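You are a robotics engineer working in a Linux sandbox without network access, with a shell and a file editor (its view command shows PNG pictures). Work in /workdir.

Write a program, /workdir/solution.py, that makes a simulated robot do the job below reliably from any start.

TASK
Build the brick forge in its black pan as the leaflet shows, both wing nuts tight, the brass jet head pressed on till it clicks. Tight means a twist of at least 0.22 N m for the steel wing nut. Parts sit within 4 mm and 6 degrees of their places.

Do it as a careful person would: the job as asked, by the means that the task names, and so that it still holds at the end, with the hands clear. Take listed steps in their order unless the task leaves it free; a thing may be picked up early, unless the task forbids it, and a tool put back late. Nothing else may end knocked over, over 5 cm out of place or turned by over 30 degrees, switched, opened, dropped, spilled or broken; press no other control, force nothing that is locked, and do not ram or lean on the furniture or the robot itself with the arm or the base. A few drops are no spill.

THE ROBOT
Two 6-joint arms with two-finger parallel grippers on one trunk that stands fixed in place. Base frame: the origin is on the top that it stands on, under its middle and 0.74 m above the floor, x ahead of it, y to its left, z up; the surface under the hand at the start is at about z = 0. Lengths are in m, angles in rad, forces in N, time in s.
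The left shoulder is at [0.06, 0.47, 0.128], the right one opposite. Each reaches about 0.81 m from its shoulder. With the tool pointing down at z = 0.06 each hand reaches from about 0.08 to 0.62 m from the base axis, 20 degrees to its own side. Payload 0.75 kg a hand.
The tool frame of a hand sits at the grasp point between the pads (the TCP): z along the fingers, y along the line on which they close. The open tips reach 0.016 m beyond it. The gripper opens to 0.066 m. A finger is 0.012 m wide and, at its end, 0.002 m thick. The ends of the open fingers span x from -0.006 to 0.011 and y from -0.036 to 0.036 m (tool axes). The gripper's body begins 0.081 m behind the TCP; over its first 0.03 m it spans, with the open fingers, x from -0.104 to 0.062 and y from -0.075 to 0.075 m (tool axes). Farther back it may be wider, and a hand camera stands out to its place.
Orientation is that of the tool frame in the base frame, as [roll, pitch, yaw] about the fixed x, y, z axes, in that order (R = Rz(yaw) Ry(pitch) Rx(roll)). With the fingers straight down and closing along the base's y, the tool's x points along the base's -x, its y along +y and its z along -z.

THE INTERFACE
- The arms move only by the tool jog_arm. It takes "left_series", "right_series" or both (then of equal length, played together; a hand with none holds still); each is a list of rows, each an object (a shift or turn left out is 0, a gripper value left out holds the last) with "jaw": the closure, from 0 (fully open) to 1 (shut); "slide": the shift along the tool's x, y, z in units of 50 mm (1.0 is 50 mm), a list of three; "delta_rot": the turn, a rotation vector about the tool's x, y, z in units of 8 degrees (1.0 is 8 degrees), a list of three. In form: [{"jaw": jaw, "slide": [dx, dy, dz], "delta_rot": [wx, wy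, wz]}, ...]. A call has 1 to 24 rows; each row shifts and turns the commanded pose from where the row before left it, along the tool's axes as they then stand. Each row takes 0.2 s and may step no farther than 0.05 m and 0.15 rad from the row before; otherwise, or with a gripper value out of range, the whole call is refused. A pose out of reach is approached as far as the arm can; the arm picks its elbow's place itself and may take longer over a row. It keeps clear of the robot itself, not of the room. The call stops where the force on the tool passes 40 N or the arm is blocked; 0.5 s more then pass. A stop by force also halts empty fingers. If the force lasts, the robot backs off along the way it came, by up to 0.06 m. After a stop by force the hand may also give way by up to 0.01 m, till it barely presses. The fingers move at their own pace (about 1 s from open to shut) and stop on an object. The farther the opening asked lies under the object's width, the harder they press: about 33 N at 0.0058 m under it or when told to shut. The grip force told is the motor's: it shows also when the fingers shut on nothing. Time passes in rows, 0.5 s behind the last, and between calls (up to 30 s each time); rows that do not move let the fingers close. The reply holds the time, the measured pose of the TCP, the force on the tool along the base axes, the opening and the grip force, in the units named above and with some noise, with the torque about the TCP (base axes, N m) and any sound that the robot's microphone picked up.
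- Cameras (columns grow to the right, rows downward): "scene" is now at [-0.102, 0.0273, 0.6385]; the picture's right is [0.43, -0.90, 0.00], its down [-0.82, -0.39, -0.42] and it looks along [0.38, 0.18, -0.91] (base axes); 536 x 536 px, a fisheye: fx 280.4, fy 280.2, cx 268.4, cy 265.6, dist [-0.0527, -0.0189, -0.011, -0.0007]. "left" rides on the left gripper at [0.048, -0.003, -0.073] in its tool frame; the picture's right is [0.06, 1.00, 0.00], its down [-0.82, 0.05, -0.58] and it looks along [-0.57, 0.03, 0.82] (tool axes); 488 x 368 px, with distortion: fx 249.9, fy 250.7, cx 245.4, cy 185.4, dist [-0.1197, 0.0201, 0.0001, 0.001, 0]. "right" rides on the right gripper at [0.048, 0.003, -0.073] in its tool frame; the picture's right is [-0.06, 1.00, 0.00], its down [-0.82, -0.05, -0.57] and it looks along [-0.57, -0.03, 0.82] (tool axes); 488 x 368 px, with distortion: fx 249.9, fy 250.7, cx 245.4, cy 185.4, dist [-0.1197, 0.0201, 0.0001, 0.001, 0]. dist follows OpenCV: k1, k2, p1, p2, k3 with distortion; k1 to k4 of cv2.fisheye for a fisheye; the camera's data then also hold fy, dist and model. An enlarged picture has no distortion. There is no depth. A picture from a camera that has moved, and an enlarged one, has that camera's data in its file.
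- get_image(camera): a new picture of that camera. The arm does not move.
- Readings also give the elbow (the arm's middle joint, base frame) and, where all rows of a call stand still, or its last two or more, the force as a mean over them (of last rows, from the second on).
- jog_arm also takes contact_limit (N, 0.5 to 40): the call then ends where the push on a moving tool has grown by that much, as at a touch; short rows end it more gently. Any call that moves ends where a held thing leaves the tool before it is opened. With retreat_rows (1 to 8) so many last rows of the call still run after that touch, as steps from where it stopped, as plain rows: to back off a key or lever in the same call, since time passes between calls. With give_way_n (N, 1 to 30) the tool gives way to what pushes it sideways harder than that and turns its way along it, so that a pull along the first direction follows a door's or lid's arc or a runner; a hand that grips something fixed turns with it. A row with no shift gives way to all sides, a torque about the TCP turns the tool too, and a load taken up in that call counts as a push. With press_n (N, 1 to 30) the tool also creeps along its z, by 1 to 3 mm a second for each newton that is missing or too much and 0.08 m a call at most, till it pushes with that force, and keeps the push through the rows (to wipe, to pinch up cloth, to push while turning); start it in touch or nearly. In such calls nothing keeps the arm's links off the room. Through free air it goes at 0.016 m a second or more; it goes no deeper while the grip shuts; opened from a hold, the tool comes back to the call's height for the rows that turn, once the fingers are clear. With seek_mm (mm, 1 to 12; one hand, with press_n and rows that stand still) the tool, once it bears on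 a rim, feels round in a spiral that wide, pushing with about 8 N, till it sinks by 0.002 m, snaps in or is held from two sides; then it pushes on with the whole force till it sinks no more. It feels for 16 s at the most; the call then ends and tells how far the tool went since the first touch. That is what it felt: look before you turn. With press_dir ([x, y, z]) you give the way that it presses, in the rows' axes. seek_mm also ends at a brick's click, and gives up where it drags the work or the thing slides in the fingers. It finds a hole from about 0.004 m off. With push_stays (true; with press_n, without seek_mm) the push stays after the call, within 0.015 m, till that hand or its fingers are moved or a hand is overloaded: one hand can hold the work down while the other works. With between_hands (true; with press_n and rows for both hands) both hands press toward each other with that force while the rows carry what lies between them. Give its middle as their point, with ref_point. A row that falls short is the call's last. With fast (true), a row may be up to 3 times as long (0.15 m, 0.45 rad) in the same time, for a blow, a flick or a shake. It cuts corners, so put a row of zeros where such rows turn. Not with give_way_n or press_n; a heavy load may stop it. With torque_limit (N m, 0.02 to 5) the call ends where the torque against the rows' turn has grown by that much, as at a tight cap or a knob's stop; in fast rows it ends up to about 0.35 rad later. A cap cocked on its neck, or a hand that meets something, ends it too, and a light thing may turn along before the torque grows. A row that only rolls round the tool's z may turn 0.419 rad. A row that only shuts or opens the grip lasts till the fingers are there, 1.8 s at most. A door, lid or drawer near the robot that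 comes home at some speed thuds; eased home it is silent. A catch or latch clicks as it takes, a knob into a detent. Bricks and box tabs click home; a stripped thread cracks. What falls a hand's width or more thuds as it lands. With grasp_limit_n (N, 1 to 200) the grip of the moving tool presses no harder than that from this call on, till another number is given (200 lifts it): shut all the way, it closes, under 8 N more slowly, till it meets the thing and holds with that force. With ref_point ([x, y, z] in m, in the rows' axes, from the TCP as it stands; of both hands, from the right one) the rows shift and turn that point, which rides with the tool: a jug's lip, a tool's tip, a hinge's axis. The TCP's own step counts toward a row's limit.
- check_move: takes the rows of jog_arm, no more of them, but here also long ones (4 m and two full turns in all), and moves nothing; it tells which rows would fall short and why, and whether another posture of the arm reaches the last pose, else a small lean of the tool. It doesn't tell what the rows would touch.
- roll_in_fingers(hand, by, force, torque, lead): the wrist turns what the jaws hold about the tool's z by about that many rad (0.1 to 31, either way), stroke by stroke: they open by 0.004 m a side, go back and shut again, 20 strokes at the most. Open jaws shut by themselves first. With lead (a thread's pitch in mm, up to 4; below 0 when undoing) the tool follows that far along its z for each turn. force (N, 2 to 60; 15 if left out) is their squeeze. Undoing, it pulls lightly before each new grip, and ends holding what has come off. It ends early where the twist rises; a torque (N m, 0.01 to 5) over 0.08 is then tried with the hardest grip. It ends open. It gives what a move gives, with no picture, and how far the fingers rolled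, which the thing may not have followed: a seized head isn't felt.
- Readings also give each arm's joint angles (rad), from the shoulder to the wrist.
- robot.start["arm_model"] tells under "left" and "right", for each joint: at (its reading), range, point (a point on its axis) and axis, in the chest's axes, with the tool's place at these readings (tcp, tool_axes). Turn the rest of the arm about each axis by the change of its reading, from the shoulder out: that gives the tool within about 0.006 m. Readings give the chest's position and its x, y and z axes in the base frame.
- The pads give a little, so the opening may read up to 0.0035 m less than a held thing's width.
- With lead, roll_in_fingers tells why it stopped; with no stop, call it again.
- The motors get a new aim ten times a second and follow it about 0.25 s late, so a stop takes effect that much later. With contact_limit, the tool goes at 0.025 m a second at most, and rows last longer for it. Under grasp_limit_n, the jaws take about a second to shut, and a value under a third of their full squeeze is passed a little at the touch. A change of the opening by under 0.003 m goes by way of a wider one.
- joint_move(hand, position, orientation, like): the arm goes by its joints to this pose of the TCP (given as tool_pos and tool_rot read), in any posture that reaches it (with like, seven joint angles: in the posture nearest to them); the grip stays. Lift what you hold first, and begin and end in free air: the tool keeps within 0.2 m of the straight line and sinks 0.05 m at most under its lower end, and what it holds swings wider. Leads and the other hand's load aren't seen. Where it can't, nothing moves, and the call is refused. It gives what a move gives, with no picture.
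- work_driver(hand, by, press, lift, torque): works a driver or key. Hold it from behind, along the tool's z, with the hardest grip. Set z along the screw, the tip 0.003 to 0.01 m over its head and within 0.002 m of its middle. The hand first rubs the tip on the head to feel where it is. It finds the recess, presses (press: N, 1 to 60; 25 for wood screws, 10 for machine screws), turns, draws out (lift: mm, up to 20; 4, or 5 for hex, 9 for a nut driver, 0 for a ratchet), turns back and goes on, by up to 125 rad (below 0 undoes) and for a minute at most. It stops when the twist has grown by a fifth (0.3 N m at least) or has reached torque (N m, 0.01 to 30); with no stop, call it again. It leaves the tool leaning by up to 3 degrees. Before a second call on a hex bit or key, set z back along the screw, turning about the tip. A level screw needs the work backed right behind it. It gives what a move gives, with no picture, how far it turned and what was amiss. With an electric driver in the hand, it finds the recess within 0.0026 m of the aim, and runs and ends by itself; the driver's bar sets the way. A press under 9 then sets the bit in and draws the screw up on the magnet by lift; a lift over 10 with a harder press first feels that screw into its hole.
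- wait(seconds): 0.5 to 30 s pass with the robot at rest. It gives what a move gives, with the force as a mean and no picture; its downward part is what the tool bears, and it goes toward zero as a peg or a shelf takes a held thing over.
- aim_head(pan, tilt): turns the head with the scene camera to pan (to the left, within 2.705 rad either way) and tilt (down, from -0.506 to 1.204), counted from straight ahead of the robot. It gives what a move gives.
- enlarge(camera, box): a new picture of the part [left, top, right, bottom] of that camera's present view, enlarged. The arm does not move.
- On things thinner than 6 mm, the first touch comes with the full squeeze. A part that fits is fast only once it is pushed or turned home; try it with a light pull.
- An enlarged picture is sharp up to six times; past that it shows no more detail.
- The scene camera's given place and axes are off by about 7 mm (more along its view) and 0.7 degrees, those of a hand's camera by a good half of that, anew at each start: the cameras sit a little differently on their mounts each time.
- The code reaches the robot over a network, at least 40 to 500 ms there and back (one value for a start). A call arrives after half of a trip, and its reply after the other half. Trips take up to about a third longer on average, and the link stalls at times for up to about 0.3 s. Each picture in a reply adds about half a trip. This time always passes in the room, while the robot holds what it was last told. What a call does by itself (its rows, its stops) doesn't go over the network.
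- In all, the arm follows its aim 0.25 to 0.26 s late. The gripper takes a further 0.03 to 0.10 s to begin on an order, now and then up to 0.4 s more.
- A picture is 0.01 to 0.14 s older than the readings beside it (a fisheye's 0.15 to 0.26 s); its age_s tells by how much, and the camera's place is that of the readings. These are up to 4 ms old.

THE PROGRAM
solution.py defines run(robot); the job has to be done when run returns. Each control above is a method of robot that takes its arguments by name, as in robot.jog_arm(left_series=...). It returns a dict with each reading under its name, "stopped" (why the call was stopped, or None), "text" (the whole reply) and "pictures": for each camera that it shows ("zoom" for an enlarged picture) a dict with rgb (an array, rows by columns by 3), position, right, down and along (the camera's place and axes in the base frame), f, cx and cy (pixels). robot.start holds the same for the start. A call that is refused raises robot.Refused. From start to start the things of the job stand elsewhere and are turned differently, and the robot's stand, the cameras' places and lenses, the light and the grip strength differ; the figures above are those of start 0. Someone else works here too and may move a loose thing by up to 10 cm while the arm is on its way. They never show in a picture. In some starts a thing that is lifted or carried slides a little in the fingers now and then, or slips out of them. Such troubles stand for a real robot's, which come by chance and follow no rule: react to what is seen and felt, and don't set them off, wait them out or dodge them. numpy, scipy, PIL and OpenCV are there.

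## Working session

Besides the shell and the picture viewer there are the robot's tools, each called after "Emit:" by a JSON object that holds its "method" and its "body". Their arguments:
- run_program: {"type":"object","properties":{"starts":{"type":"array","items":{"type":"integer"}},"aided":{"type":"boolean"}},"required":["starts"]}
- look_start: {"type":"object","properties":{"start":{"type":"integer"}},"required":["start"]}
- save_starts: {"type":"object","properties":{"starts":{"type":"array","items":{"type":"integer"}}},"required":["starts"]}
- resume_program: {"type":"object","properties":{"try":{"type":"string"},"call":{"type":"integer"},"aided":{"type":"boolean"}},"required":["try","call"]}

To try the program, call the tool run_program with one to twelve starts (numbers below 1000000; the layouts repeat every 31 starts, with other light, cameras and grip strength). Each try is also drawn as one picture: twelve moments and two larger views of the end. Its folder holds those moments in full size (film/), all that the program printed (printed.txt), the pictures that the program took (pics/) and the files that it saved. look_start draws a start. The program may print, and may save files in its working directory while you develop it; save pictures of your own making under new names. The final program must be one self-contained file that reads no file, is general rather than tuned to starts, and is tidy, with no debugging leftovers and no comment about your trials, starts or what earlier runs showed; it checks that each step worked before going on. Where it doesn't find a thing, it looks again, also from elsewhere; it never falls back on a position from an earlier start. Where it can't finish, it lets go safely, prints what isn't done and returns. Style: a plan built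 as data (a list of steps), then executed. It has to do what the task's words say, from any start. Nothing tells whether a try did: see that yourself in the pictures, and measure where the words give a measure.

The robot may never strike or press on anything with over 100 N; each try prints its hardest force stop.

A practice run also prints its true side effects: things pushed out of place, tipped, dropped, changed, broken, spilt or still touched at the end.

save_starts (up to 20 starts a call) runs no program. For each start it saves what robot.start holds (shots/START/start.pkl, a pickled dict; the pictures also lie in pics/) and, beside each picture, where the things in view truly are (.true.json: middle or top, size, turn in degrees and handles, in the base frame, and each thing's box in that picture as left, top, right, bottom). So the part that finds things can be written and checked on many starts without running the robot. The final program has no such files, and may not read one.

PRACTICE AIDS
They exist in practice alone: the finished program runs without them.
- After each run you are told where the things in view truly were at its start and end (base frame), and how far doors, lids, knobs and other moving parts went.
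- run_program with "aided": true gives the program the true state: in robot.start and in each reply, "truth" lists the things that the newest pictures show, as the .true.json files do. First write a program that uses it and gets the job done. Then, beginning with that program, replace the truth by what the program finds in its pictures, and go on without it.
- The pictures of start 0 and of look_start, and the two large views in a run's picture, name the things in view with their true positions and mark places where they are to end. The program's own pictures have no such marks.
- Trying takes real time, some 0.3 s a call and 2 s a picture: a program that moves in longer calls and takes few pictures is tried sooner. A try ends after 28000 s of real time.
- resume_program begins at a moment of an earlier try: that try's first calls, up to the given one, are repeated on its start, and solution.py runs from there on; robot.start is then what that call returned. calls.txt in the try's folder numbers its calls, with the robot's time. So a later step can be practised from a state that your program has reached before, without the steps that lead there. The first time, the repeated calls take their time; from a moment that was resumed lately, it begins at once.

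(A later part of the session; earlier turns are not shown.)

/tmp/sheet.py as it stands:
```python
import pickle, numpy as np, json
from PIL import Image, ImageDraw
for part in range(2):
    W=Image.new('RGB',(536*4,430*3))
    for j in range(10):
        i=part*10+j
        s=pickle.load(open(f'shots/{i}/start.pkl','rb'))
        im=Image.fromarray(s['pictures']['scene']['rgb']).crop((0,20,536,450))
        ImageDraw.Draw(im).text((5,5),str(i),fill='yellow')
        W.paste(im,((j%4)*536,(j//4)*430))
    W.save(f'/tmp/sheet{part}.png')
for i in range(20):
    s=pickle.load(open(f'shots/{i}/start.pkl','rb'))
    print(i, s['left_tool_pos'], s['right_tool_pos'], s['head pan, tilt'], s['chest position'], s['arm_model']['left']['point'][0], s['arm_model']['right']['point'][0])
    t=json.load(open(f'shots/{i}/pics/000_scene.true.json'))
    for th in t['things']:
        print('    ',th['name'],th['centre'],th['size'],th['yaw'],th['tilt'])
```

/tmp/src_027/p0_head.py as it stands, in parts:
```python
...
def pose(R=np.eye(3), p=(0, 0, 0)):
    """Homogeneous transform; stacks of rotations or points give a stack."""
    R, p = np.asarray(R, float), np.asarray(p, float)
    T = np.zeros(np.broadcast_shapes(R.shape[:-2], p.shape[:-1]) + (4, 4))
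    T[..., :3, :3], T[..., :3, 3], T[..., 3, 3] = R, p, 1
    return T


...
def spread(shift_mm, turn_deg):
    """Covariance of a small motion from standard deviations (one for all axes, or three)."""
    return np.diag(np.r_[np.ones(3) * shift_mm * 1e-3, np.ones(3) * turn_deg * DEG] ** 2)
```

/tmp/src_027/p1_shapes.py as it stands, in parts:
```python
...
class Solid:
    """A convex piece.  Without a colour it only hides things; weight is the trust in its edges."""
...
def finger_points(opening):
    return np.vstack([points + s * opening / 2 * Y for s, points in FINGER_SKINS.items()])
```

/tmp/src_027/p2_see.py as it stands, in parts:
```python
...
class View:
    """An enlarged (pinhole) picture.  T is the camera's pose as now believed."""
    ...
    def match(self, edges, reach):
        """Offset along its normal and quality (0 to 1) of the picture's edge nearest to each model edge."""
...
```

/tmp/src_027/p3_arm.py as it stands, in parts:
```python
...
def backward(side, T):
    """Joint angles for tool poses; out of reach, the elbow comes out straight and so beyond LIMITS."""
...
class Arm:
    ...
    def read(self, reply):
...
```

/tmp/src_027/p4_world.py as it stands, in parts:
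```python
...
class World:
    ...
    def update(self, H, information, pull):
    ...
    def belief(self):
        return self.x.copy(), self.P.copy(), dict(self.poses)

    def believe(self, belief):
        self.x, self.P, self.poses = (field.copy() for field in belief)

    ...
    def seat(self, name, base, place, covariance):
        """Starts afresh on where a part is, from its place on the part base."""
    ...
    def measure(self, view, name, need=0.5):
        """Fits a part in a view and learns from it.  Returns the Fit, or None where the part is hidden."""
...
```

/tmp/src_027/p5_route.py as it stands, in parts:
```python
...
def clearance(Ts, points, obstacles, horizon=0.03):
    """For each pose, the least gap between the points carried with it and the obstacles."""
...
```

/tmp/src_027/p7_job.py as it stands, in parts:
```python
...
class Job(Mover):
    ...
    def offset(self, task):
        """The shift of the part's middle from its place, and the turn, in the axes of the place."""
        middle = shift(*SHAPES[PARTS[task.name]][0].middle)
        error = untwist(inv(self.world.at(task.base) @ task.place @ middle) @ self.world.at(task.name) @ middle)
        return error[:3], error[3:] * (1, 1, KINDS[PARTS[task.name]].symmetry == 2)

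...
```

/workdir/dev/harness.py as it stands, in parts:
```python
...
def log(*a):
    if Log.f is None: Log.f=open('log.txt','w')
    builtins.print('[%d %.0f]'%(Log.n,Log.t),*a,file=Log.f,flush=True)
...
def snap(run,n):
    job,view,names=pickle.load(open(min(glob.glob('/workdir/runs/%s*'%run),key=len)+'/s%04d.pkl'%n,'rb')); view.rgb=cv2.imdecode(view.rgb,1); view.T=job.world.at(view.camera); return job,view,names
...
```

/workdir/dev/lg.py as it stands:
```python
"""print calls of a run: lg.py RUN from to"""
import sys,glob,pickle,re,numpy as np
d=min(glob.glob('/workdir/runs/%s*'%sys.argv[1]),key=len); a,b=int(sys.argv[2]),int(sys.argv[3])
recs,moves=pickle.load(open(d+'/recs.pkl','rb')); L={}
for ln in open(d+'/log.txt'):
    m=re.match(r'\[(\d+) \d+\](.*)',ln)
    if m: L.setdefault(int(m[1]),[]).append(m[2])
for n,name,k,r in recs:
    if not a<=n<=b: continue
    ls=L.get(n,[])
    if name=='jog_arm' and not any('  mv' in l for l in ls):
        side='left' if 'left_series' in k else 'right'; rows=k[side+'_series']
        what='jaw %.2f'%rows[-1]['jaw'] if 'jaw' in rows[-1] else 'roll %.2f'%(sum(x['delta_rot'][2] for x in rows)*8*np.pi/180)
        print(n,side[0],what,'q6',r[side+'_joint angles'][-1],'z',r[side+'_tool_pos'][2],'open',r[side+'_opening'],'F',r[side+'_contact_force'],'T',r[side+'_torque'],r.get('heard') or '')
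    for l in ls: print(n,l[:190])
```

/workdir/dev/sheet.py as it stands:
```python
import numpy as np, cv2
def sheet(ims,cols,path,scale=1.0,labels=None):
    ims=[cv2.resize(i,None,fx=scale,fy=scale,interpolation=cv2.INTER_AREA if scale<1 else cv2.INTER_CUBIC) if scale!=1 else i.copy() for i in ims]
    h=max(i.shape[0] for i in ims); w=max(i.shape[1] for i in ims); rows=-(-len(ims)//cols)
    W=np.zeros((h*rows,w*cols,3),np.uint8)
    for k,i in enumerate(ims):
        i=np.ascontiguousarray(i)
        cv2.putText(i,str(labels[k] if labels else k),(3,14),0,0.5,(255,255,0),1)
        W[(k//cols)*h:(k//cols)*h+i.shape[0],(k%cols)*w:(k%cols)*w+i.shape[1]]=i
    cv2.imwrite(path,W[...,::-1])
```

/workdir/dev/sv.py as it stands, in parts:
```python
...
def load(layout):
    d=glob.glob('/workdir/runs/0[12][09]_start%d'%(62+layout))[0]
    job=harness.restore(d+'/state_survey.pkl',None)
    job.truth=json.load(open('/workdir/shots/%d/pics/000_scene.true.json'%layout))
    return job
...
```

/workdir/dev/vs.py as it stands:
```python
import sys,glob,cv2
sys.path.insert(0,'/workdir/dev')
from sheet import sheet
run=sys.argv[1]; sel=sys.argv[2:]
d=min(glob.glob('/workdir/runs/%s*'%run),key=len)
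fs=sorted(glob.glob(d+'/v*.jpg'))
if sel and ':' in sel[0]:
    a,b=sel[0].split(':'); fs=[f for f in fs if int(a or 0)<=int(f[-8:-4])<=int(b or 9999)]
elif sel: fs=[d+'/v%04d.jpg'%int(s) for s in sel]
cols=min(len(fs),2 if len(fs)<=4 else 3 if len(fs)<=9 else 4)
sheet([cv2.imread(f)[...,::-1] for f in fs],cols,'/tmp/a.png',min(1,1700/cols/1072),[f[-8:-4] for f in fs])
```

```bash
cd /workdir/dev; python lg.py 027_start14 244 292 | grep -v "look.*TRUE.*tilt [0-9/]*$" | cut -c1-200 | head -70; python lg.py 027_start14 250 262 | grep look | cut -c1-220
```

```text
244    mv right 1 err [-0.3, -0.4, -0.2, -0.1, -0.1, -0.2] F [-0.5, -0.5, -1.0] 
245    mv right 1 err [-0.0, 1.5, 1.8, 0.3, -0.1, 0.1] F [0.1, -1.8, -2.0] 
246    mv right 1 err [0.3, 0.6, 1.4, 0.3, -0.0, 0.3] F [-2.6, -3.8, -3.1] 
247    mv right 1 err [0.4, -0.7, -0.1, -0.2, -0.0, 0.1] F [-3.1, -4.8, -4.8] 
248    mv right 1 err [0.3, -1.0, -0.5, -0.2, 0.0, -0.1] F [-2.2, -1.6, -3.7] 
249    mv right 1 err [0.0, -0.0, -0.1, 0.1, -0.1, -0.1] F [-0.2, 0.2, -0.7] 
250    mv right 8 err [-2.0, -0.3, -1.1, -0.1, 0.1, -0.2] F [-0.8, 1.8, 3.5] contact
251 r roll -0.00 q6 1.203 z 0.1011 open 0.0317 F [0.7, 2.0, -1.3] T [-0.07, -0.02, 0.02] 
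252 r jaw 0.39 q6 1.203 z 0.1012 open 0.0398 F [-0.5, 0.6, -1.1] T [-0.04, 0.0, 0.0] 
254    mv right 7 err [-2.1, 0.2, -0.6, 0.1, 0.3, 0.2] F [0.6, 0.3, -2.8] 
256  PRINT stand the right wall: the first wall is not seen in its place
259 r jaw 0.28 q6 1.192 z 0.1505 open 0.0477 F [1.7, 2.5, 1.3] T [-0.1, -0.03, -0.02] 
260    mv right 6 err [0.3, -0.3, 0.9, 0.1, -0.1, 0.2] F [0.4, 0.2, -2.8] 
261    mv right 18 err [-1.5, -2.8, 0.4, -0.1, -0.2, -0.1] F [0.3, 1.0, -3.1] 
263  PICK first wall right cost 0.6 lean -20 open 0.052 at [0.374, -0.1, 0.024] 180
264 r jaw 0.21 q6 0.038 z 0.3188 open 0.0519 F [1.5, -0.2, 0.7] T [0.05, 0.08, 0.0] 
265    mv right 17 err [1.2, -0.5, -0.9, -0.1, -0.3, -0.2] F [-1.8, -4.5, -1.6] 
266    mv right 2 err [-1.6, 0.2, -1.6, -0.1, 0.4, 0.1] F [-1.1, 0.3, 1.8] 
270    mv right 3 err [-1.3, -0.7, 0.4, -0.1, -0.1, 0.1] F [-0.2, 1.1, 2.2] 
271    mv right 1 err [-1.0, 1.5, 1.5, 0.3, -0.1, 0.2] F [-2.0, -3.9, -0.3] 
272    mv right 1 err [-1.1, 0.2, 0.3, 0.2, 0.2, -0.1] F [3.6, 6.1, 0.7] 
274    mv right 4 err [0.2, -0.4, -1.8, 0.1, 0.1, -0.3] F [0.8, 0.9, 1.9] 
276 r jaw 1.00 q6 1.175 z 0.1016 open 0.0315 F [1.0, 1.0, -1.1] T [0.05, 0.1, 0.0] 
278  STOPPED stopped in row 20 (right hand): the force on the tool passed its limit at 40 N (the readings are from after the stop); the commanded pose is now the measured one
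278    mv right 20 err [13.0, -40.0, -14.5, -7.0, 1.5, 0.3] F [0.2, 0.8, -0.3] contact
278  PRINT stand the right wall: the right arm was stopped in row 20 (right hand): the force on the tool passed its limit at 40 N (the readings are from after the stop); the commanded pose is no
284    mv right 8 err [1.0, -0.2, 6.1, 0.4, -0.6, -0.2] F [-3.2, -4.5, -5.5] 
285 r roll 1.19 q6 2.583 z 0.1551 open 0.0316 F [-2.2, -7.3, -4.7] T [0.07, -0.02, 0.05] 
286    mv right 27 err [-0.8, -0.2, -0.0, 0.1, 0.0, -0.2] F [-2.3, -7.8, -4.4] 
287    mv right 3 err [-0.4, -0.6, -0.8, -0.4, 0.2, -0.2] F [0.1, 1.4, -0.9] 
288    mv right 2 err [0.3, -1.5, -0.9, -0.2, 0.1, 0.2] F [0.0, 2.8, 2.8] 
289    mv right 5 err [0.8, -1.4, -2.2, -0.1, -0.0, 0.3] F [-0.8, 0.3, 7.8] contact
290 r roll 0.01 q6 2.882 z 0.0805 open 0.0316 F [0.8, -0.6, -2.3] T [0.25, 0.01, 0.0] 
291 r jaw 0.39 q6 2.882 z 0.0803 open 0.0397 F [1.1, 5.5, 1.2] T [-0.08, 0.01, -0.03] 
256  look right | pan 0.84/103  | tile 1.00/44  | back wall 0.68/41   TRUE d[2, -4, -2] tilt 0/1
256  look scene | pan 0.79/263  | tile 0.41/162  | back wall 0.93/61   TRUE d[2, -4, -2] tilt 0/1
256  look right | first wall 0.99/117 [0.6, -0.1, -2.0, 0.4, 0.2, 0.4]  TRUE d[3, -3, -3] tilt 0/1
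256  look scene | first wall 0.74/85   TRUE d[3, -3, -3] tilt 0/1
```

```bash
cd /workdir/dev; export OMP_NUM_THREADS=1 OPENBLAS_NUM_THREADS=1; cat > t25.py <<'E'
"""bias of brick fits at the confirm looks"""
from harness import *
import re
cases=[]
for s in (1,3,4,5,8,10,11,12,13,15):
    run='027_start%d'%s; d='/workdir/runs/'+run
    for ln in open(d+'/log.txt'):
        m=re.match(r'\[(\d+) \d+\] CHECKPOINT (\d+)',ln)
        if m and int(m[2]) in (2,3,4,5):
            job,_=pickle.load(open(d+'/state_%s.pkl'%m[2],'rb')); t=job.done[-1]
            j,view,names=snap(run,int(m[1]))
            cases.append((run,int(m[1]),t,job,view,names))
print(len(cases),[ (c[4].camera,c[5]) for c in cases[:4]])
E
python t25.py; ls ../runs/027_start15/pics | head -5;  ls ../runs/027_start15/pics | wc -l; cat dv.py | head -60
```

```text
40 [('right', ['tile']), ('scene', ['back wall']), ('scene', ['first wall']), ('scene', ['second wall'])]
000_left.json
000_left.png
000_right.json
000_right.png
000_scene.json
354
"""development helpers"""
import pickle,time,json,glob,os
import numpy as np, cv2
from sheet import sheet
import sol
from sol import *
np.set_printoptions(precision=2,suppress=True,linewidth=200)
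KIND={'orange hearth tile':('tile',90),'back wall brick':('back',0),'long wall brick':('wall',90),'orange door brick':('door',0),'forge roof':('roof',90),'burner tube':('tube',0),'steel wing nut':('nut',0),'brass jet head':('jet',0),'leaflet':('leaflet',90)}
def truth_poses(truth):
    out=[]
    for t in truth:
        k,a=KIND[t['name']]; out.append((k,planar(*t['centre'][:2],(t['yaw']+a)*DEG,t['foot_top_z'][0]),t))
    return out
def put_truth(w,truth,cov=None):
    for k,T,t in truth_poses(truth):
        n=next(n for n in PARTS if PARTS[n]==k and n not in w.poses); w.put(n,T,spread(np.array([3,3,.2]),np.array([.1,.1,2])) if cov is None else cov)
def overlay(w,v,names=None,sc=2,hands=True,gamma=.75):
    im=cv2.resize((255*(v.rgb/255.)**gamma).astype(np.uint8),None,fx=sc,fy=sc,interpolation=cv2.INTER_CUBIC)
    def dots(px,c):
        for u in px:
            x,y=np.round((u+.5)*sc-.5).astype(int); im[y:y+1+(sc>1),x:x+1+(sc>1)]=c
    for n in names or w.poses:
        dots(v.edges(w.at(n),SHAPES[PARTS[n]],w.scene(v.camera,[n]),400).pixels,(0,255,255))
    if hands:
        g=np.mgrid[0:v.size[1]:2,0:v.size[0]:2][::-1].reshape(2,-1).T
        d,o,c=v.cast(g.astype(float),[x for s in w.arms for x in w.arm_solids(s,v.camera)])
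        o=o.reshape(len(range(0,v.size[1],2)),-1); e=np.zeros(o.shape,bool); e[1:]|=o[1:]!=o[:-1]; e[:,1:]|=o[:,1:]!=o[:,:-1]
        dots(np.maximum(g[e.ravel()]-.5,0),(255,0,255))
    return im
class Replay:
    def __init__(s,start): s.start=start
    def enlarge(s,**k): return s.next
```

```bash
cd /workdir/dev; ls ../runs/027_start15/pics | sed -n '7,20p;348,354p'; cat ../runs/027_start15/pics/$(ls ../runs/027_start15/pics | sed -n '21p'); head -30 ../runs/027_start15/calls.txt | cut -c1-150; du -sh ../runs; df -h /workdir | tail -1
```

```text
002_scene.json
002_scene.png
011_zoom.json
011_zoom.png
012_zoom.json
012_zoom.png
013_zoom.json
013_zoom.png
014_zoom.json
014_zoom.png
015_zoom.json
015_zoom.png
016_zoom.json
016_zoom.png
783_zoom.png
784_zoom.json
784_zoom.png
788_zoom.json
788_zoom.png
789_zoom.json
789_zoom.png
{"position": [0.2276, -0.0305, 0.2741], "right": [0.314, 0.9494, 0.0045], "down": [0.7752, -0.2591, 0.5762], "along": [0.5482, -0.1774, -0.8173], "f": 208.9, "cx": 246.7, "cy": 187.7, "age_s": 0.05}1 1.3 s aim_head
2 1.4 s get_image
3 2.2 s joint_move
4 5.3 s jog_arm
5 6.1 s jog_arm
6 6.9 s joint_move
7 11.3 s jog_arm
8 12.1 s jog_arm
9 12.2 s enlarge
10 12.3 s enlarge
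11 12.4 s enlarge
12 12.5 s enlarge
13 12.6 s enlarge
14 12.7 s enlarge
15 47.3 s jog_arm
16 48.1 s jog_arm
17 48.2 s enlarge
18 51.6 s jog_arm
19 52.4 s jog_arm
20 52.5 s enlarge
21 55.8 s jog_arm
22 55.9 s enlarge
23 61.7 s jog_arm
24 63.7 s jog_arm
25 64.5 s jog_arm
26 70.0 s jog_arm
27 71.6 s jog_arm
28 72.5 s jog_arm
29 72.6 s enlarge
30 76.2 s jog_arm
3.2G	../runs
/dev/vda        252G  4.8G   77G   6% /
```

```bash
cd /workdir/dev; export OMP_NUM_THREADS=1 OPENBLAS_NUM_THREADS=1; cat >> harness.py <<'E'
_recs={}
def rundir(run): return min(glob.glob('/workdir/runs/%s*'%run),key=len)
def recs(run):
    if run not in _recs: _recs[run]=pickle.load(open(rundir(run)+'/recs.pkl','rb'))[0]
    return _recs[run]
def pic(run,n):
    """the View of the enlarge call n"""
    es=[r for r in recs(run) if r[1]=='enlarge']; k=[r[0] for r in es].index(n)
    f=sorted(glob.glob(rundir(run)+'/pics/*_zoom.png'),key=lambda f:int(os.path.basename(f).split('_')[0]))[k]
    p=json.load(open(f[:-3]+'json')); p['rgb']=cv2.imread(f)[...,::-1].copy(); return View(es[k][2]['camera'],p)
E
cat > t25.py <<'E'
"""bias of brick fits at the confirm looks"""
from harness import *
import re
cases=[]
for s in (1,3,4,5,8,10,11,12,13,15):
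    run='027_start%d'%s; d='/workdir/runs/'+run
    for ln in open(d+'/log.txt'):
        m=re.match(r'\[(\d+) \d+\] CHECKPOINT (\d+)',ln)
        if m and int(m[2]) in (2,3,4,5):
            job,_=pickle.load(open(d+'/state_%s.pkl'%m[2],'rb')); t=job.done[-1]; n=int(m[1])
            cases.append((run,n,t,job,[pic(run,n-1),pic(run,n)]))
def brick2(sx,sy,sz,colour,inset,rounding):
    levels = ((0.0015, 0), (inset, 0.004), (inset, sz))
    return [Solid([(a * (sx / 2 - i), b * (sy / 2 - i), z) for i, z in levels for a in (-1, 1) for b in (-1, 1)], colour, rounding=rounding)]
def test(inset,rounding,dz=0):
    SHAPES.update(tile=brick2(.15,.052,.025+dz,'orange',inset,rounding),back=brick2(.126,.032,.085+dz,'white',inset,rounding),wall=brick2(.15,.032,.085+dz,'white',inset,rounding))
    res={}
    for run,n,t,job,views in cases:
        w=job.world; b=w.belief()
        for vs in ([0],[1],[0,1]):
            w.believe(b); w.seat(t.name,t.base,t.place,spread(2,2))
            sh=[getattr(w.measure(views[i],t.name),'share',0) for i in vs]
            o=job.offset(t); res.setdefault((PARTS[t.name],tuple(vs)),[]).append(np.r_[np.linalg.norm(o[0][:2])*1e3,o[0][2]*1e3,np.linalg.norm(o[1])/DEG,np.mean(sh)])
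        w.believe(b)
    print(inset,rounding,dz)
    for k,v in res.items(): print('  ',k,np.mean(v,0),np.std(v,0)[1].round(2))
if __name__=='__main__':
    test(.0003,.0017); test(.0003,.003); test(.0007,.0017); test(.0003,.0017,-.001)
E
time python t25.py
```

```text
0.0003 0.0017 0
   ('tile', (0,)) [ 0.87 -1.62  0.53  1.  ] 0.53
   ('tile', (1,)) [ 1.12 -2.92  0.62  0.81] 1.57
   ('tile', (0, 1)) [ 0.82 -1.8   0.56  0.9 ] 0.58
   ('back', (0,)) [ 0.81 -1.9   0.8   0.93] 0.59
   ('back', (1,)) [ 0.81 -2.09  0.68  0.86] 0.44
   ('back', (0, 1)) [ 0.58 -1.82  0.39  0.89] 0.49
   ('wall', (0,)) [ 0.93 -2.21  0.76  0.94] 0.47
   ('wall', (1,)) [ 0.62 -0.22  0.65  0.55] 0.35
   ('wall', (0, 1)) [ 0.98 -2.18  0.69  0.76] 0.46
0.0003 0.003 0
   ('tile', (0,)) [ 0.56 -0.59  0.49  1.  ] 0.48
   ('tile', (1,)) [ 0.96 -2.68  0.41  0.84] 1.5
   ('tile', (0, 1)) [ 0.6  -0.75  0.59  0.91] 0.5
   ('back', (0,)) [ 0.93 -0.94  0.84  0.93] 0.51
   ('back', (1,)) [ 0.84 -0.38  1.2   0.87] 0.65
   ('back', (0, 1)) [ 0.78 -1.01  0.86  0.89] 0.45
   ('wall', (0,)) [ 1.3  -1.18  0.66  0.94] 0.45
   ('wall', (1,)) [0.93 0.03 0.67 0.57] 0.25
   ('wall', (0, 1)) [ 1.26 -1.15  0.66  0.76] 0.45
0.0007 0.0017 0
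   ('tile', (0,)) [ 0.92 -0.17  0.41  1.  ] 0.26
   ('tile', (1,)) [ 1.14 -0.33  0.48  0.86] 0.42
   ('tile', (0, 1)) [ 1.21 -0.16  0.47  0.93] 0.27
   ('back', (0,)) [ 1.3  -0.37  0.51  0.95] 0.46
   ('back', (1,)) [1.33 0.32 1.27 0.88] 0.36
   ('back', (0, 1)) [ 0.66 -0.83  0.84  0.9 ] 0.4
   ('wall', (0,)) [ 1.8  -0.49  0.73  0.94] 0.28
   ('wall', (1,)) [1.23 0.18 0.76 0.56] 0.31
   ('wall', (0, 1)) [ 1.9  -0.55  0.69  0.75] 0.3
0.0003 0.0017 -0.001
   ('tile', (0,)) [ 0.91 -0.67  0.47  1.  ] 0.54
   ('tile', (1,)) [ 1.22 -2.62  0.5   0.8 ] 1.57
   ('tile', (0, 1)) [ 0.83 -0.85  0.52  0.9 ] 0.58
   ('back', (0,)) [ 0.71 -0.96  0.84  0.93] 0.6
   ('back', (1,)) [ 0.97 -1.38  0.57  0.86] 0.42
   ('back', (0, 1)) [ 0.58 -0.87  0.37  0.89] 0.48
   ('wall', (0,)) [ 0.84 -1.34  0.76  0.95] 0.49
   ('wall', (1,)) [ 0.56 -0.16  0.59  0.56] 0.32
   ('wall', (0, 1)) [ 0.88 -1.3   0.74  0.75] 0.48
real	2m28.845s
user	2m22.485s
sys	0m5.085s
```

```bash
cd /workdir/dev; export OMP_NUM_THREADS=1 OPENBLAS_NUM_THREADS=1; python - <<'E'
s=open('t25.py').read()
s=s.replace("""    levels = ((0.0015, 0), (inset, 0.004), (inset, sz))
    return [Solid([(a * (sx / 2 - i), b * (sy / 2 - i), z) for i, z in levels""","""    levels = ((0.0015,.0015, 0), (*inset, 0.004), (*inset, sz))
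    return [Solid([(a * (sx / 2 - i), b * (sy / 2 - j), z) for i,j, z in levels""")
s=s.replace("for vs in ([0],[1],[0,1]):","for vs in ([0,1],):")
s=s.replace("np.r_[np.linalg.norm(o[0][:2])*1e3,o[0][2]*1e3,np.linalg.norm(o[1])/DEG,np.mean(sh)]","np.r_[t.place[:3,:3]@o[0]*1e3,t.place[:3,:3]@o[1]/DEG,sh]").replace("(PARTS[t.name],tuple(vs))","(PARTS[t.name],np.sign(t.place[1,3]))").replace("np.std(v,0)[1].round(2)","np.std(v,0)[:6].round(1)")
s=s[:s.index("    test(.0003,.0017)")]+"    for a in eval(sys.argv[1]): test(*a)\n"
open('t25.py','w').write(s)
E
(python t25.py "[((.0003,.0003),.0017),((.0007,.0007),.0017),((.0003,.0007),.0017)]" > /tmp/o1 & python t25.py "[((0,.0007),.0017),((.0003,.0006),.0017,-.0003),((.0003,.0007),.001)]" > /tmp/o2; wait); cat /tmp/o1 /tmp/o2
```

```text
(0.0003, 0.0003) 0.0017 0
   ('tile', np.float64(0.0)) [ 0.54 -0.18 -1.8   0.11 -0.41  0.12  1.    0.8 ] [0.4 0.5 0.6 0.3 0.2 0.2]
   ('back', np.float64(0.0)) [ 0.08 -0.05 -1.82 -0.11  0.09 -0.05  0.93  0.84] [0.3 0.6 0.5 0.3 0.2 0.1]
   ('wall', np.float64(-1.0)) [-0.15  0.03 -2.16  0.15  0.65  0.13  0.9   0.4 ] [1.2 0.6 0.5 0.4 0.6 0.2]
   ('wall', np.float64(1.0)) [-0.05  0.47 -2.2   0.16  0.16  0.05  0.97  0.76] [0.5 0.4 0.4 0.4 0.2 0.2]
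(0.0007, 0.0007) 0.0017 0
   ('tile', np.float64(0.0)) [-1.08 -0.2  -0.16 -0.06 -0.29  0.13  1.    0.86] [0.3 0.5 0.3 0.3 0.2 0.2]
   ('back', np.float64(0.0)) [ 0.01  0.1  -0.83 -0.09 -0.8  -0.01  0.95  0.86] [0.3 0.7 0.4 0.1 0.3 0.1]
   ('wall', np.float64(-1.0)) [-1.81  0.11 -0.62  0.22  0.63  0.17  0.92  0.38] [1.  0.6 0.3 0.5 0.5 0.2]
   ('wall', np.float64(1.0)) [-1.63  0.26 -0.48  0.2   0.22 -0.    0.97  0.74] [0.6 0.4 0.3 0.4 0.1 0.1]
(0.0003, 0.0007) 0.0017 0
   ('tile', np.float64(0.0)) [-0.92 -0.19 -0.22 -0.02 -0.08  0.13  1.    0.85] [0.3 0.5 0.3 0.2 0.1 0.2]
   ('back', np.float64(0.0)) [ 0.31  0.09 -1.09 -0.01 -0.9   0.03  0.95  0.85] [0.4 0.7 0.4 0.1 0.3 0.1]
   ('wall', np.float64(-1.0)) [-1.35  0.1  -0.61  0.24  0.63  0.17  0.92  0.39] [1.1 0.6 0.3 0.5 0.5 0.2]
   ('wall', np.float64(1.0)) [-1.32  0.22 -0.56  0.14  0.3   0.    0.97  0.74] [0.6 0.4 0.3 0.4 0.1 0.2]
(0, 0.0007) 0.0017 0
   ('tile', np.float64(0.0)) [-0.76 -0.19 -0.25  0.03  0.07  0.14  1.    0.85] [0.3 0.5 0.3 0.2 0.2 0.2]
   ('back', np.float64(0.0)) [ 0.43  0.17 -1.17 -0.   -0.95  0.03  0.95  0.8 ] [0.4 0.7 0.4 0.1 0.4 0.1]
   ('wall', np.float64(-1.0)) [-1.14  0.1  -0.62  0.2   0.65  0.16  0.92  0.39] [1.2 0.7 0.3 0.4 0.5 0.2]
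   ('wall', np.float64(1.0)) [-1.11  0.22 -0.59  0.14  0.38  0.    0.97  0.74] [0.6 0.4 0.3 0.4 0.1 0.1]
(0.0003, 0.0006) 0.0017 -0.0003
   ('tile', np.float64(0.0)) [-0.53 -0.19 -0.35 -0.03 -0.16  0.13  1.    0.85] [0.3 0.5 0.3 0.2 0.2 0.2]
   ('back', np.float64(0.0)) [ 0.27  0.07 -0.98 -0.02 -0.66  0.02  0.95  0.85] [0.3 0.7 0.4 0.1 0.3 0.1]
   ('wall', np.float64(-1.0)) [-1.22  0.1  -0.75  0.22  0.68  0.15  0.92  0.39] [1.1 0.6 0.4 0.4 0.5 0.2]
   ('wall', np.float64(1.0)) [-1.01  0.29 -0.68  0.17  0.27  0.01  0.97  0.76] [0.6 0.4 0.3 0.4 0.1 0.2]
(0.0003, 0.0007) 0.001 0
   ('tile', np.float64(0.0)) [-0.53 -0.2  -0.8  -0.07 -0.06  0.13  0.99  0.85] [0.4 0.5 0.3 0.3 0.2 0.2]
   ('back', np.float64(0.0)) [ 0.15  0.05 -1.52 -0.01 -0.42  0.02  0.95  0.84] [0.3 0.6 0.4 0.1 0.3 0.1]
   ('wall', np.float64(-1.0)) [-0.88  0.1  -1.22  0.29  0.66  0.17  0.92  0.39] [1.  0.6 0.3 0.5 0.5 0.2]
   ('wall', np.float64(1.0)) [-0.84  0.26 -1.12  0.09  0.31  0.01  0.98  0.76] [0.6 0.4 0.3 0.4 0.1 0.2]
```

```bash
cd /workdir/dev; grep -E "PICK|PRINT|STEP" ../runs/027_start4/log.txt | head -6 | cut -c1-160; python lg.py 027_start4 40 82 | cut -c1-170 | grep -v "look.* | pan"
```

```text
[31 81] STEP make room around the pan
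[31 81] STEP lay the hearth tile
[31 81] PICK tile left cost 1.2 lean -20 open 0.066 at [0.18, -0.031, -0.0] 105
[80 138] PRINT lay the hearth tile: the tile does not go down into its place
[104 177] PICK tile right cost 1.3 lean -20 open 0.066 at [0.17, -0.001, -0.0] 90
[147 234] STEP stand the back wall
40    mv left 4 err [0.5, -0.3, 0.1, -0.0, -0.1, 0.0] F [-2.1, 4.1, 0.5] 
41  look left | tile 0.80/108   TRUE d[-3, 3, 0] tilt 0/0
42 l jaw 1.00 q6 -0.005 z 0.022 open 0.0516 F [0.1, 1.0, 0.1] T [-0.07, 0.07, -0.01] 
44    mv left 4 err [-1.3, -0.7, 4.7, -0.6, 0.1, -0.1] F [1.1, -1.2, -7.8] 
46  look scene 
46  look left | tile 0.76/107 [-1.3, 1.1, -0.3, 0.3, 0.1, 0.0]  TRUE d[-2, 2, -1] tilt 1/0
46  look scene | tile 0.82/93 [1.2, 0.4, -0.2, -0.3, -0.0, -0.1]  TRUE d[-3, 3, -1] tilt 1/0
47    mv left 3 err [1.0, -1.5, 1.3, -0.1, -0.3, 0.1] F [0.3, -1.3, -7.4] 
48    mv left 22 err [-1.3, -0.3, 1.4, -0.3, -0.1, -0.2] F [-4.1, 6.7, -5.1] 
49    mv left 2 err [-0.1, 1.3, 0.9, 0.2, -0.1, -0.0] F [0.7, -0.2, -1.7] 
51  look left | tile 0.93/111 [-3.2, 0.2, -0.4, 0.1, -0.5, -0.1]  TRUE d[3, 2, -1] tilt 0/1
51  look scene | tile 0.79/128 [3.4, 0.1, -0.1, 0.1, 0.7, -0.1]  TRUE d[0, 2, 0] tilt 0/0
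52    mv left 2 err [0.8, -0.2, -0.3, -0.2, -0.1, -0.1] F [-3.3, 7.8, -5.0] 
53    mv left 4 err [0.5, -0.2, -0.1, 0.0, 0.3, 0.2] F [1.5, 0.0, -1.8] 
55  look left | tile 0.91/109   TRUE d[-1, 2, -1] tilt 0/0
55  look scene | tile 0.87/126   TRUE d[0, 2, -1] tilt 0/0
56    mv left 3 err [0.1, 0.4, -0.6, -0.0, 0.0, 0.2] F [0.0, 0.5, -1.7] 
57    mv left 5 err [-0.5, 1.2, -8.0, 0.2, 0.5, 0.4] F [-2.7, 2.7, 11.9] contact
58    mv left 4 err [-0.8, 1.7, -10.6, 0.8, 0.7, 0.3] F [-3.7, 6.0, 11.7] contact
60  look left | tile 0.92/112 [-2.6, 0.0, -0.1, 0.0, -0.3, 0.0]  TRUE d[2, 3, -1] tilt 1/1
60  look scene | tile 0.80/123 [2.4, 0.1, -0.1, 0.3, 0.5, -0.1]  TRUE d[0, 3, -1] tilt 1/1
61    mv left 2 err [0.1, -0.7, 1.0, 0.1, 0.0, -0.2] F [1.5, -1.8, -7.4] 
63  look left | tile 0.91/109   TRUE d[-1, 2, -1] tilt 0/0
63  look scene | tile 0.87/126   TRUE d[0, 2, -1] tilt 0/0
64    mv left 3 err [0.6, -0.1, 0.5, -0.1, -0.2, 0.4] F [-0.9, 2.4, -2.6] 
65    mv left 1 err [-0.3, 0.5, 1.4, 0.1, -0.1, 0.0] F [-3.6, 4.3, -3.2] 
66    mv left 1 err [-0.4, -0.3, -1.4, -0.0, -0.1, -0.3] F [-3.6, 7.3, -3.8] 
67    mv left 1 err [-0.2, 0.2, 0.4, -0.0, -0.1, -0.1] F [-0.1, -0.4, -2.3] 
68    mv left 5 err [-0.3, 1.1, -9.3, 0.3, 0.7, 0.4] F [-2.6, 3.0, 12.9] contact
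69    mv left 5 err [-0.6, 1.5, -12.1, 0.6, 1.1, 0.5] F [-4.4, 6.5, 10.8] contact
71  look left | tile 0.94/111 [-2.3, -0.0, -0.1, -0.1, -0.3, 0.0]  TRUE d[2, 2, 0] tilt 1/1
71  look scene | tile 0.83/121 [2.7, -0.3, -0.1, 0.2, 0.5, -0.0]  TRUE d[-1, 2, 0] tilt 1/1
72    mv left 2 err [-0.4, -0.4, 1.1, -0.3, 0.4, 0.2] F [1.3, -1.7, -7.0] 
74  look left | tile 0.93/109   TRUE d[0, 3, 0] tilt 1/0
74  look scene | tile 0.84/125   TRUE d[0, 3, -1] tilt 1/1
75    mv left 2 err [0.7, 0.7, -1.0, -0.1, 0.1, -0.1] F [-0.2, -0.4, -1.5] 
76    mv left 1 err [-0.0, -0.1, -0.2, 0.0, -0.1, -0.1] F [-0.7, -0.1, -1.8] 
77    mv left 5 err [-1.3, 2.0, -8.5, 0.4, 0.4, 0.6] F [-3.5, 1.9, 12.1] contact
78    mv left 4 err [-1.4, 2.1, -11.0, 1.1, 1.0, 0.5] F [-4.5, 4.0, 13.0] contact
80  look left | tile 0.89/114 [-8.7, -0.0, -0.1, -0.2, -0.3, 0.0]  TRUE d[8, 2, 0] tilt 1/1
80  look scene | tile 0.39/116 [1.0, -0.1, -0.1, 0.0, 0.1, -0.1]  TRUE d[8, 2, 0] tilt 1/1
80  look scene | tile 0.84/98 [-3.2, 0.2, -4.9, 0.3, 0.4, -0.2]  TRUE d[2, 2, -5] tilt 1/2
80  look left | tile 0.88/109 [3.0, 0.1, 4.8, 0.0, -0.3, 0.2]  TRUE d[-1, 2, -1] tilt 1/2
80  PRINT lay the hearth tile: the tile does not go down into its place
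```

```bash
cd /workdir/dev; python lg.py 027_start4 630 650 | cut -c1-170 | grep -v "look.* | pan"; echo; python lg.py 027_start11 583 596 | cut -c1-200;  echo; grep -E "PICK|PRINT" ../runs/027_start8/log.txt | tail -5; python lg.py 027_start8 644 655 | cut -c1-170 | grep look; grep -E "PICK|PRINT" ../runs/027_start14/log.txt | grep -A1 -B1 "second nut is"; grep -E "PICK|PRINT" ../runs/027_start10/log.txt | grep -A1 -B1 "held thing" | cut -c1-150
```

```text
630    mv left 4 err [0.4, -0.7, 3.3, -0.3, -0.2, -1.2] F [-5.2, 5.5, -2.8] 
632  look left | first nut 0.69/128   TRUE d[2, -2, -1] tilt 0/1
632  look scene | first nut 0.85/116 [-0.3, 0.3, 1.3, 0.3, 0.1, -0.1]  TRUE d[2, -1, 0] tilt 0/0
632  look scene | first nut 0.86/115   TRUE d[2, -1, 0] tilt 0/0
632  look left | first nut 0.65/127   TRUE d[2, -1, 0] tilt 0/0
632  CHECKPOINT 12
632  OFFSET first nut [0.1, 0.0, 1.5] [-0.3, 0.1, -78.3] {'first nut': np.float64(37.69792151462416), 'second nut': np.float64(39.598844561896634)}
632  STEP tighten the right wing nut again
634    mv left 2 err [0.2, -0.7, 0.1, -0.0, 0.0, -0.2] F [-4.4, 6.2, -3.2] 
635    mv left 16 err [-0.1, 0.2, 0.1, -0.1, -0.4, 0.0] F [1.1, 0.2, -3.0] 
636    mv left 1 err [-0.9, -0.3, -0.7, -0.0, 0.2, -0.3] F [2.8, 1.3, 2.3] 
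637 r jaw 0.00 q6 -0.052 z 0.3178 open 0.0661 F [0.1, -0.6, 2.1] T [0.0, 0.14, 0.0] 
638    mv right 16 err [3.2, -4.2, 2.5, 0.1, -0.5, -0.3] F [-4.7, -4.9, -3.3] 
639    mv right 1 err [-1.9, -0.6, 1.0, -0.3, 0.1, 0.1] F [6.8, 6.3, 2.7] 
640  look right | second nut 0.88/140   TRUE d[0, -1, 0] tilt 0/0
641    mv right 4 err [-0.1, -0.4, 1.2, 0.0, 0.0, -0.1] F [5.7, 7.0, 1.7] 
642 r roll 0.00 q6 -0.712 z 0.1575 open 0.0661 F [1.4, 2.0, -1.0] T [0.02, -0.09, 0.0] 
643 r jaw 1.00 q6 -0.733 z 0.1574 open 0.0316 F [3.8, 3.2, 0.3] T [-0.06, 0.09, 0.22] 
643  PRINT tighten the right wing nut again: the fingers did not close on the hub of the second nut
646 r jaw 0.40 q6 -0.716 z 0.1575 open 0.0399 F [2.9, 3.4, 1.8] T [-0.09, 0.03, -0.01] 
647    mv right 6 err [0.4, 1.0, 0.5, 0.0, -0.1, 0.0] F [-4.7, -5.5, -2.2] 
648    mv right 1 err [0.4, 0.3, 1.2, -0.0, 0.0, -0.0] F [-5.0, -4.9, -3.3] 
649    mv right 16 err [-0.6, 1.2, 2.8, -0.2, -0.7, -0.3] F [0.9, 0.0, -2.2] 
650    mv right 1 err [0.3, -0.6, 0.4, -0.2, -0.1, 0.1] F [0.3, -0.3, -1.5] 

583    mv right 1 err [-0.3, 0.2, 0.1, 0.1, -0.1, 0.1] F [4.3, 9.4, 2.4] 
584    mv right 20 err [-0.7, -0.3, -2.8, -0.1, 0.2, 0.0] F [3.8, 7.1, 2.0] contact
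585 r roll -0.00 q6 0.742 z 0.2148 open 0.0199 F [0.5, -0.3, -1.3] T [0.14, -0.11, 0.03] 
586 r jaw 0.56 q6 0.742 z 0.2149 open 0.0288 F [0.9, 1.8, -0.4] T [0.04, 0.02, 0.02] 
588    mv right 7 err [1.0, -0.3, 0.1, -0.3, 0.0, 0.1] F [0.9, 1.4, -2.6] 
590  look right | roof 0.89/101  | second nut 0.83/103  | first nut 0.84/64   TRUE d[2, -5, 1] tilt 0/1
590  look scene | pan 0.75/246  | tile 0.42/70  | first wall 0.61/43  | second wall 0.55/48  | roof 0.74/185  | second nut 0.86/155  | first nut 0.80/135   TRUE d[2, -5, 1] tilt 0/1
590  look right | tube 0.75/103   TRUE d[4, -5, 1] tilt 0/1
590  look scene | tube 0.69/66   TRUE d[4, -5, 2] tilt 0/1
590  look scene | tube 0.77/72 [-2.0, -0.9, -1.7, -0.8, -2.5, -0.0]  TRUE d[-1, -6, 0] tilt 0/3
590  look right | tube 0.70/99 [0.3, -0.4, -2.8, 0.1, 2.3, -0.1]  TRUE d[2, -6, -3] tilt 0/1
590  PRINT put the burner tube in: the tube is not seen in its place
593 r jaw 0.44 q6 0.749 z 0.2603 open 0.0369 F [1.2, 1.3, 0.6] T [-0.01, 0.01, -0.02] 
594    mv right 5 err [0.9, -1.0, 0.2, 0.1, 0.0, 0.1] F [-0.3, 1.1, -2.0] 
595    mv right 19 err [0.3, -2.9, 0.8, 0.2, -0.1, -0.0] F [1.0, -0.8, -2.1] 

[638 1051] PICK jet head right cost 0.8 lean -34 open 0.050 at [0.167, -0.235, -0.0] -0
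[644 1064] PRINT press the jet head on: the jet head is not where it should be
[657 1080] PICK jet head right cost 0.8 lean -34 open 0.050 at [0.225, -0.215, 0.0] -1
[697 1148] PICK door right cost 0.9 lean -0 open 0.052 at [0.258, -0.473, -0.0] 28
[758 1244] PRINT The forge is built.
644  look right | pan 0.66/16 [-0.7, -0.2, -2.0, -0.1, 0.1, 0.0] | second wall 0.99/13   TRUE d[5, 5, 2] tilt 0/1
644  look scene  TRUE d[5, 5, 2] tilt 0/1
644  look right | jet head 0.00/77   TRUE d[-50, -18, 0] tilt 0/0
644  look scene | jet head 0.00/80   TRUE d[-50, -18, 0] tilt 0/0
644  look scene | jet head 0.00/80   TRUE d[-50, -18, 0] tilt 0/0
644  look right | jet head 0.00/77   TRUE d[-50, -18, 0] tilt 0/0
[516 836] PICK second nut left cost 0.7 lean -20 open 0.039 at [0.616, 0.225, 0.0] 9
[522 858] PRINT start the right wing nut: the second nut is not where it should be
[536 872] PICK second nut left cost 1.5 lean -34 open 0.039 at [0.692, 0.28, -0.0] 178
[342 564] PICK second nut left cost 2.7 lean -41 open 0.027 at [0.516, 0.054, 0.0] 74
[363 608] PRINT start the right wing nut: the left arm was stopped in row 5 (left hand): the held thing left the tool; the commanded pose is now the m
[377 620] PICK second nut right cost 0.1 lean -0 open 0.039 at [0.203, -0.092, 0.0] 92
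```

```bash
cd /workdir; grep -l "held thing left" runs/*/log.txt | while read f; do echo "$f: $(grep -B400 -m1 'held thing left' $f | grep PICK | tail -1 | cut -c1-110) || $(grep -m1 'held thing left' $f | cut -c1-50)"; done; ls runs | wc -l; ls runs | sed 's/_.*//' | sort | uniq -c | tr '\n' ' '; cd dev; python vs.py 027_start13 853; python lg.py 027_start13 848 853 | cut -c1-200
```

```text
runs/024_start1/log.txt: [361 559] PICK first nut right cost 0.6 lean -0 open 0.027 at [0.134, -0.017, -0.0] 85 || [399 627] STOPPED stopped in row 4 (right hand): t
runs/024_start2/log.txt: [33 92] PICK tile left cost 2.1 lean -0 open 0.066 at [0.369, 0.147, -0.0] 157 || [59 138] STOPPED stopped in row 4 (left hand): the
runs/024_start3/log.txt: [110 189] PICK first wall left cost 0.6 lean -20 open 0.052 at [0.5, 0.449, -0.0] 6 || [129 219] STOPPED stopped in row 24 (left hand): t
runs/026_start1/log.txt: [428 727] PICK first nut right cost 0.6 lean -0 open 0.027 at [0.134, -0.018, -0.0] 85 || [470 801] STOPPED stopped in row 4 (right hand): t
runs/026_start15/log.txt: [189 262] PICK roof right cost 0.3 lean -20 open 0.048 at [0.387, -0.134, -0.0] 91 || [215 329] STOPPED stopped in row 4 (right hand): t
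runs/026_start5/log.txt: [258 372] PICK roof right cost 0.2 lean -10 open 0.048 at [0.391, -0.333, -0.0] -5 || [278 400] STOPPED stopped in row 8 (right hand): t
runs/026_start8/log.txt: [114 187] PICK first wall left cost 0.7 lean -34 open 0.052 at [0.473, 0.378, -0.0] 16 || [133 215] STOPPED stopped in row 15 (left hand): t
runs/027_start10/log.txt: [342 564] PICK second nut left cost 2.7 lean -41 open 0.027 at [0.516, 0.054, 0.0] 74 || [363 608] STOPPED stopped in row 5 (left hand): th
runs/027_start13/log.txt: [694 1208] PICK door right cost 1.0 lean -0 open 0.052 at [0.155, -0.337, -0.0] 96 || [719 1248] STOPPED stopped in row 9 (right hand): 
74
      1 002       1 003       1 004       1 005       1 006       6 007       1 008       1 009       1 010       1 011       1 012       1 013       1 014       1 015       1 016       1 017       1 018      10 019      10 020       1 021       1 022       1 023       4 024       1 025      12 026      12 027 848  PICK door right cost 1.3 lean -0 open 0.052 at [0.141, -0.32, -0.0] 87
849 r jaw 0.21 q6 0.005 z 0.321 open 0.052 F [0.4, 0.1, 0.9] T [-0.03, -0.01, -0.02] 
850    mv right 16 err [-2.3, 1.4, 0.6, 0.1, -0.2, 0.1] F [1.1, 2.9, 1.1] 
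851    mv right 3 err [0.6, -0.2, -0.0, -0.0, 0.1, 0.1] F [-0.2, -0.5, 1.6] 
853  look right | pan 0.65/40  | tile 0.76/17  | first wall 0.91/12  | second wall 0.97/12   TRUE d[5, 1, 0] tilt 0/1
853  look scene  TRUE d[5, 1, 0] tilt 0/1
853  look right | door 0.18/139   TRUE d[5, 12, 11] tilt 90/0
853  look scene | door 0.45/134 [0.1, 0.3, 0.0, 0.0, 0.0, 1.2]  TRUE d[5, 12, 11] tilt 90/0
853  look scene | door 0.45/134 [0.1, 0.3, 0.0, 0.0, 0.0, 1.2]  TRUE d[5, 12, 11] tilt 90/0
853  look right | door 0.18/139   TRUE d[5, 12, 11] tilt 90/0
853  PRINT stand the door in its slot: the door is not where it should be
```

View /tmp/a.png

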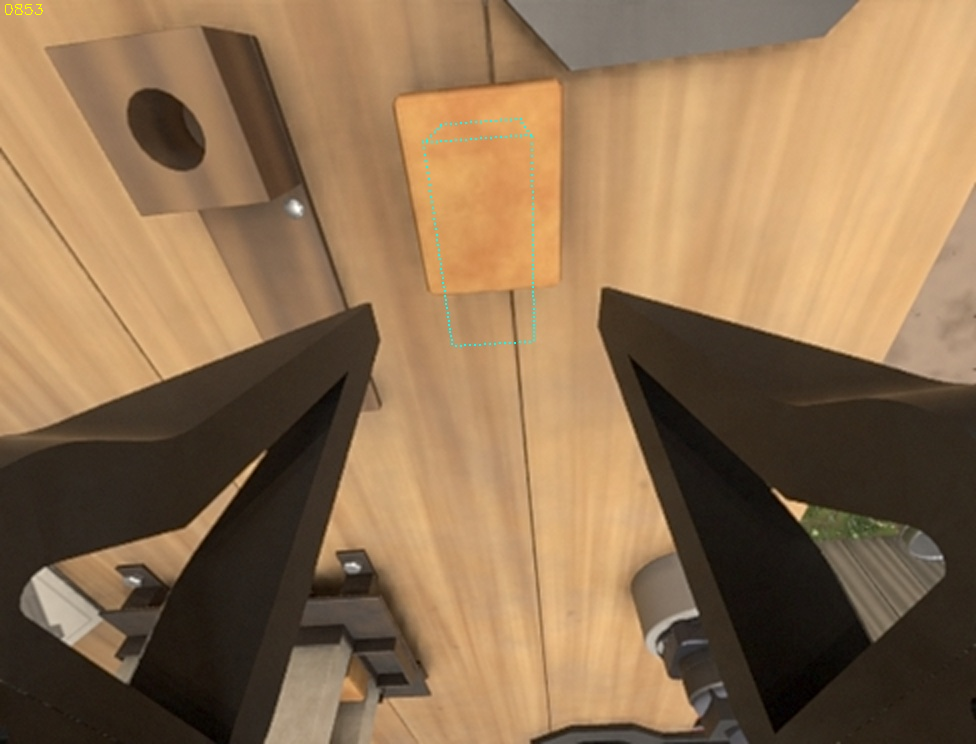

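```bash
cd /workdir/dev; export OMP_NUM_THREADS=1 OPENBLAS_NUM_THREADS=1; cat > t26.py <<'E'
from harness import *
import re
for run,n in (('024_start3',129),('026_start15',215),('026_start5',278),('026_start8',133),('027_start10',363),('027_start13',719)):
    R=recs(run); r=R[n-1]; side='left' if 'left_series' in r[2] else 'right'
    print(run,r[0],side,'before',R[n-2][3][side+'_tool_pos'],'stop',r[3][side+'_tool_pos'],np.round(np.array(r[3][side+'_tool_rot'])/DEG),r[3].get('heard'),r[3]['time_s'])
    tr=[x for x in R[n:n+30] if x[3].get('truth')]
    L=[l for l in open(rundir(run)+'/log.txt') if 'PICK' in l]; k=[i for i,l in enumerate(L) if int(l[1:].split()[0])<n][-1]
    print('   ',L[k].strip()[:120]); print('   ',L[k+1].strip()[:120] if k+1<len(L) else '')
print()
R=recs('027_start9')
for r in R:
    if 'meet the robot' in r[3]['text']:
        T=pose(Rotation.from_euler('xyz',r[3]['left_tool_rot']).as_matrix(),r[3]['left_tool_pos'])
        print(r[0],T[:3,3].round(3),T[:3,2],T[:3,1],[l[-60:] for l in r[3]['text'].split('\n') if 'meet' in l],'gaps',[round(clearance(T[None],pts,[(np.eye(4),TRUNK)],.06)[0],3) for pts in (finger_points(.027),PALM_SKIN)],backward('left',T))
E
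python t26.py; grep -c "meet the robot" ../runs/02[4-7]*/log.txt | grep -v ":0"
```

```text
024_start3 129 left before [0.4832, 0.4401, 0.09] stop [0.3458, 0.0903, 0.2253] [-178.   19. -173.] thud 218.6
    [110 189] PICK first wall left cost 0.6 lean -20 open 0.052 at [0.5, 0.449, -0.0] 6
    [143 231] PICK second wall left cost 0.6 lean -20 open 0.052 at [0.558, 0.259, -0.0] 131
026_start15 215 right before [0.3491, -0.2058, 0.0762] stop [0.352, -0.2037, 0.1275] [174.  15. -60.] None 328.7
    [189 262] PICK roof right cost 0.3 lean -20 open 0.048 at [0.387, -0.134, -0.0] 91
    [230 341] PICK roof right cost 0.3 lean -20 open 0.048 at [0.349, -0.205, 0.0] 77
026_start5 278 right before [0.384, -0.3375, 0.0925] stop [0.4153, -0.3037, 0.1689] [-178.   10.  161.] None 400.0
    [258 372] PICK roof right cost 0.2 lean -10 open 0.048 at [0.391, -0.333, -0.0] -5
    [291 409] PICK roof right cost 0.2 lean -10 open 0.048 at [0.394, -0.328, -0.0] 170
026_start8 133 left before [0.4632, 0.3702, 0.0942] stop [0.4664, 0.2373, 0.1442] [-180.   34. -170.] None 214.9
    [114 187] PICK first wall left cost 0.7 lean -34 open 0.052 at [0.473, 0.378, -0.0] 16
    [147 226] PICK second wall left cost 0.7 lean -34 open 0.052 at [0.604, 0.209, -0.0] 88
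027_start10 363 left before [0.2062, -0.0893, 0.1227] stop [0.2082, -0.0894, 0.0432] [-175.   42.   96.] thud 607.6
    [342 564] PICK second nut left cost 2.7 lean -41 open 0.027 at [0.516, 0.054, 0.0] 74
    [377 620] PICK second nut right cost 0.1 lean -0 open 0.039 at [0.203, -0.092, 0.0] 92
027_start13 719 right before [0.1514, -0.3431, 0.099] stop [0.179, -0.2756, 0.1011] [-179.   -1.  -83.] None 1248.2
    [694 1208] PICK door right cost 1.0 lean -0 open 0.052 at [0.155, -0.337, -0.0] 96
    [848 1478] PICK door right cost 1.3 lean -0 open 0.052 at [0.141, -0.32, -0.0] 87

322 [0.18 0.38 0.05] [-0.41 -0.15 -0.9 ] [ 0.4  -0.91 -0.03] ["m would meet the robot's body; short by 0.003 m and 0.0 rad)"] gaps [np.float64(0.021), np.float64(0.022)] [-0.28 -0.25  2.55 -0.27  1.22  2.58]
339 [0.18 0.39 0.05] [-0.41 -0.15 -0.9 ] [ 0.41 -0.91 -0.03] ["m would meet the robot's body; short by 0.004 m and 0.0 rad)"] gaps [np.float64(0.021), np.float64(0.021)] [-0.27 -0.25  2.55 -0.27  1.23  2.58]
356 [0.18 0.38 0.05] [-0.41 -0.14 -0.9 ] [ 0.4  -0.92 -0.04] ["m would meet the robot's body; short by 0.003 m and 0.0 rad)"] gaps [np.float64(0.021), np.float64(0.022)] [-0.28 -0.24  2.55 -0.27  1.22  2.59]
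376 [0.17 0.38 0.03] [-0.61 -0.22 -0.76] [ 0.39 -0.92 -0.04] ["m would meet the robot's body; short by 0.003 m and 0.0 rad)"] gaps [np.float64(0.01), np.float64(0.035)] [-0.18  0.    2.5  -0.34  1.28  2.76]
392 [0.18 0.38 0.05] [-0.41 -0.15 -0.9 ] [-0.4   0.92  0.03] ["m would meet the robot's body; short by 0.005 m and 0.0 rad)"] gaps [np.float64(0.021), np.float64(0.028)] [-0.28 -0.25  2.55 -0.27  1.23 -0.55]
409 [0.18 0.38 0.05] [-0.41 -0.14 -0.9 ] [ 0.4  -0.92 -0.03] ["m would meet the robot's body; short by 0.005 m and 0.0 rad)"] gaps [np.float64(0.021), np.float64(0.023)] [-0.28 -0.25  2.55 -0.27  1.22  2.59]
../runs/027_start9/log.txt:6
```

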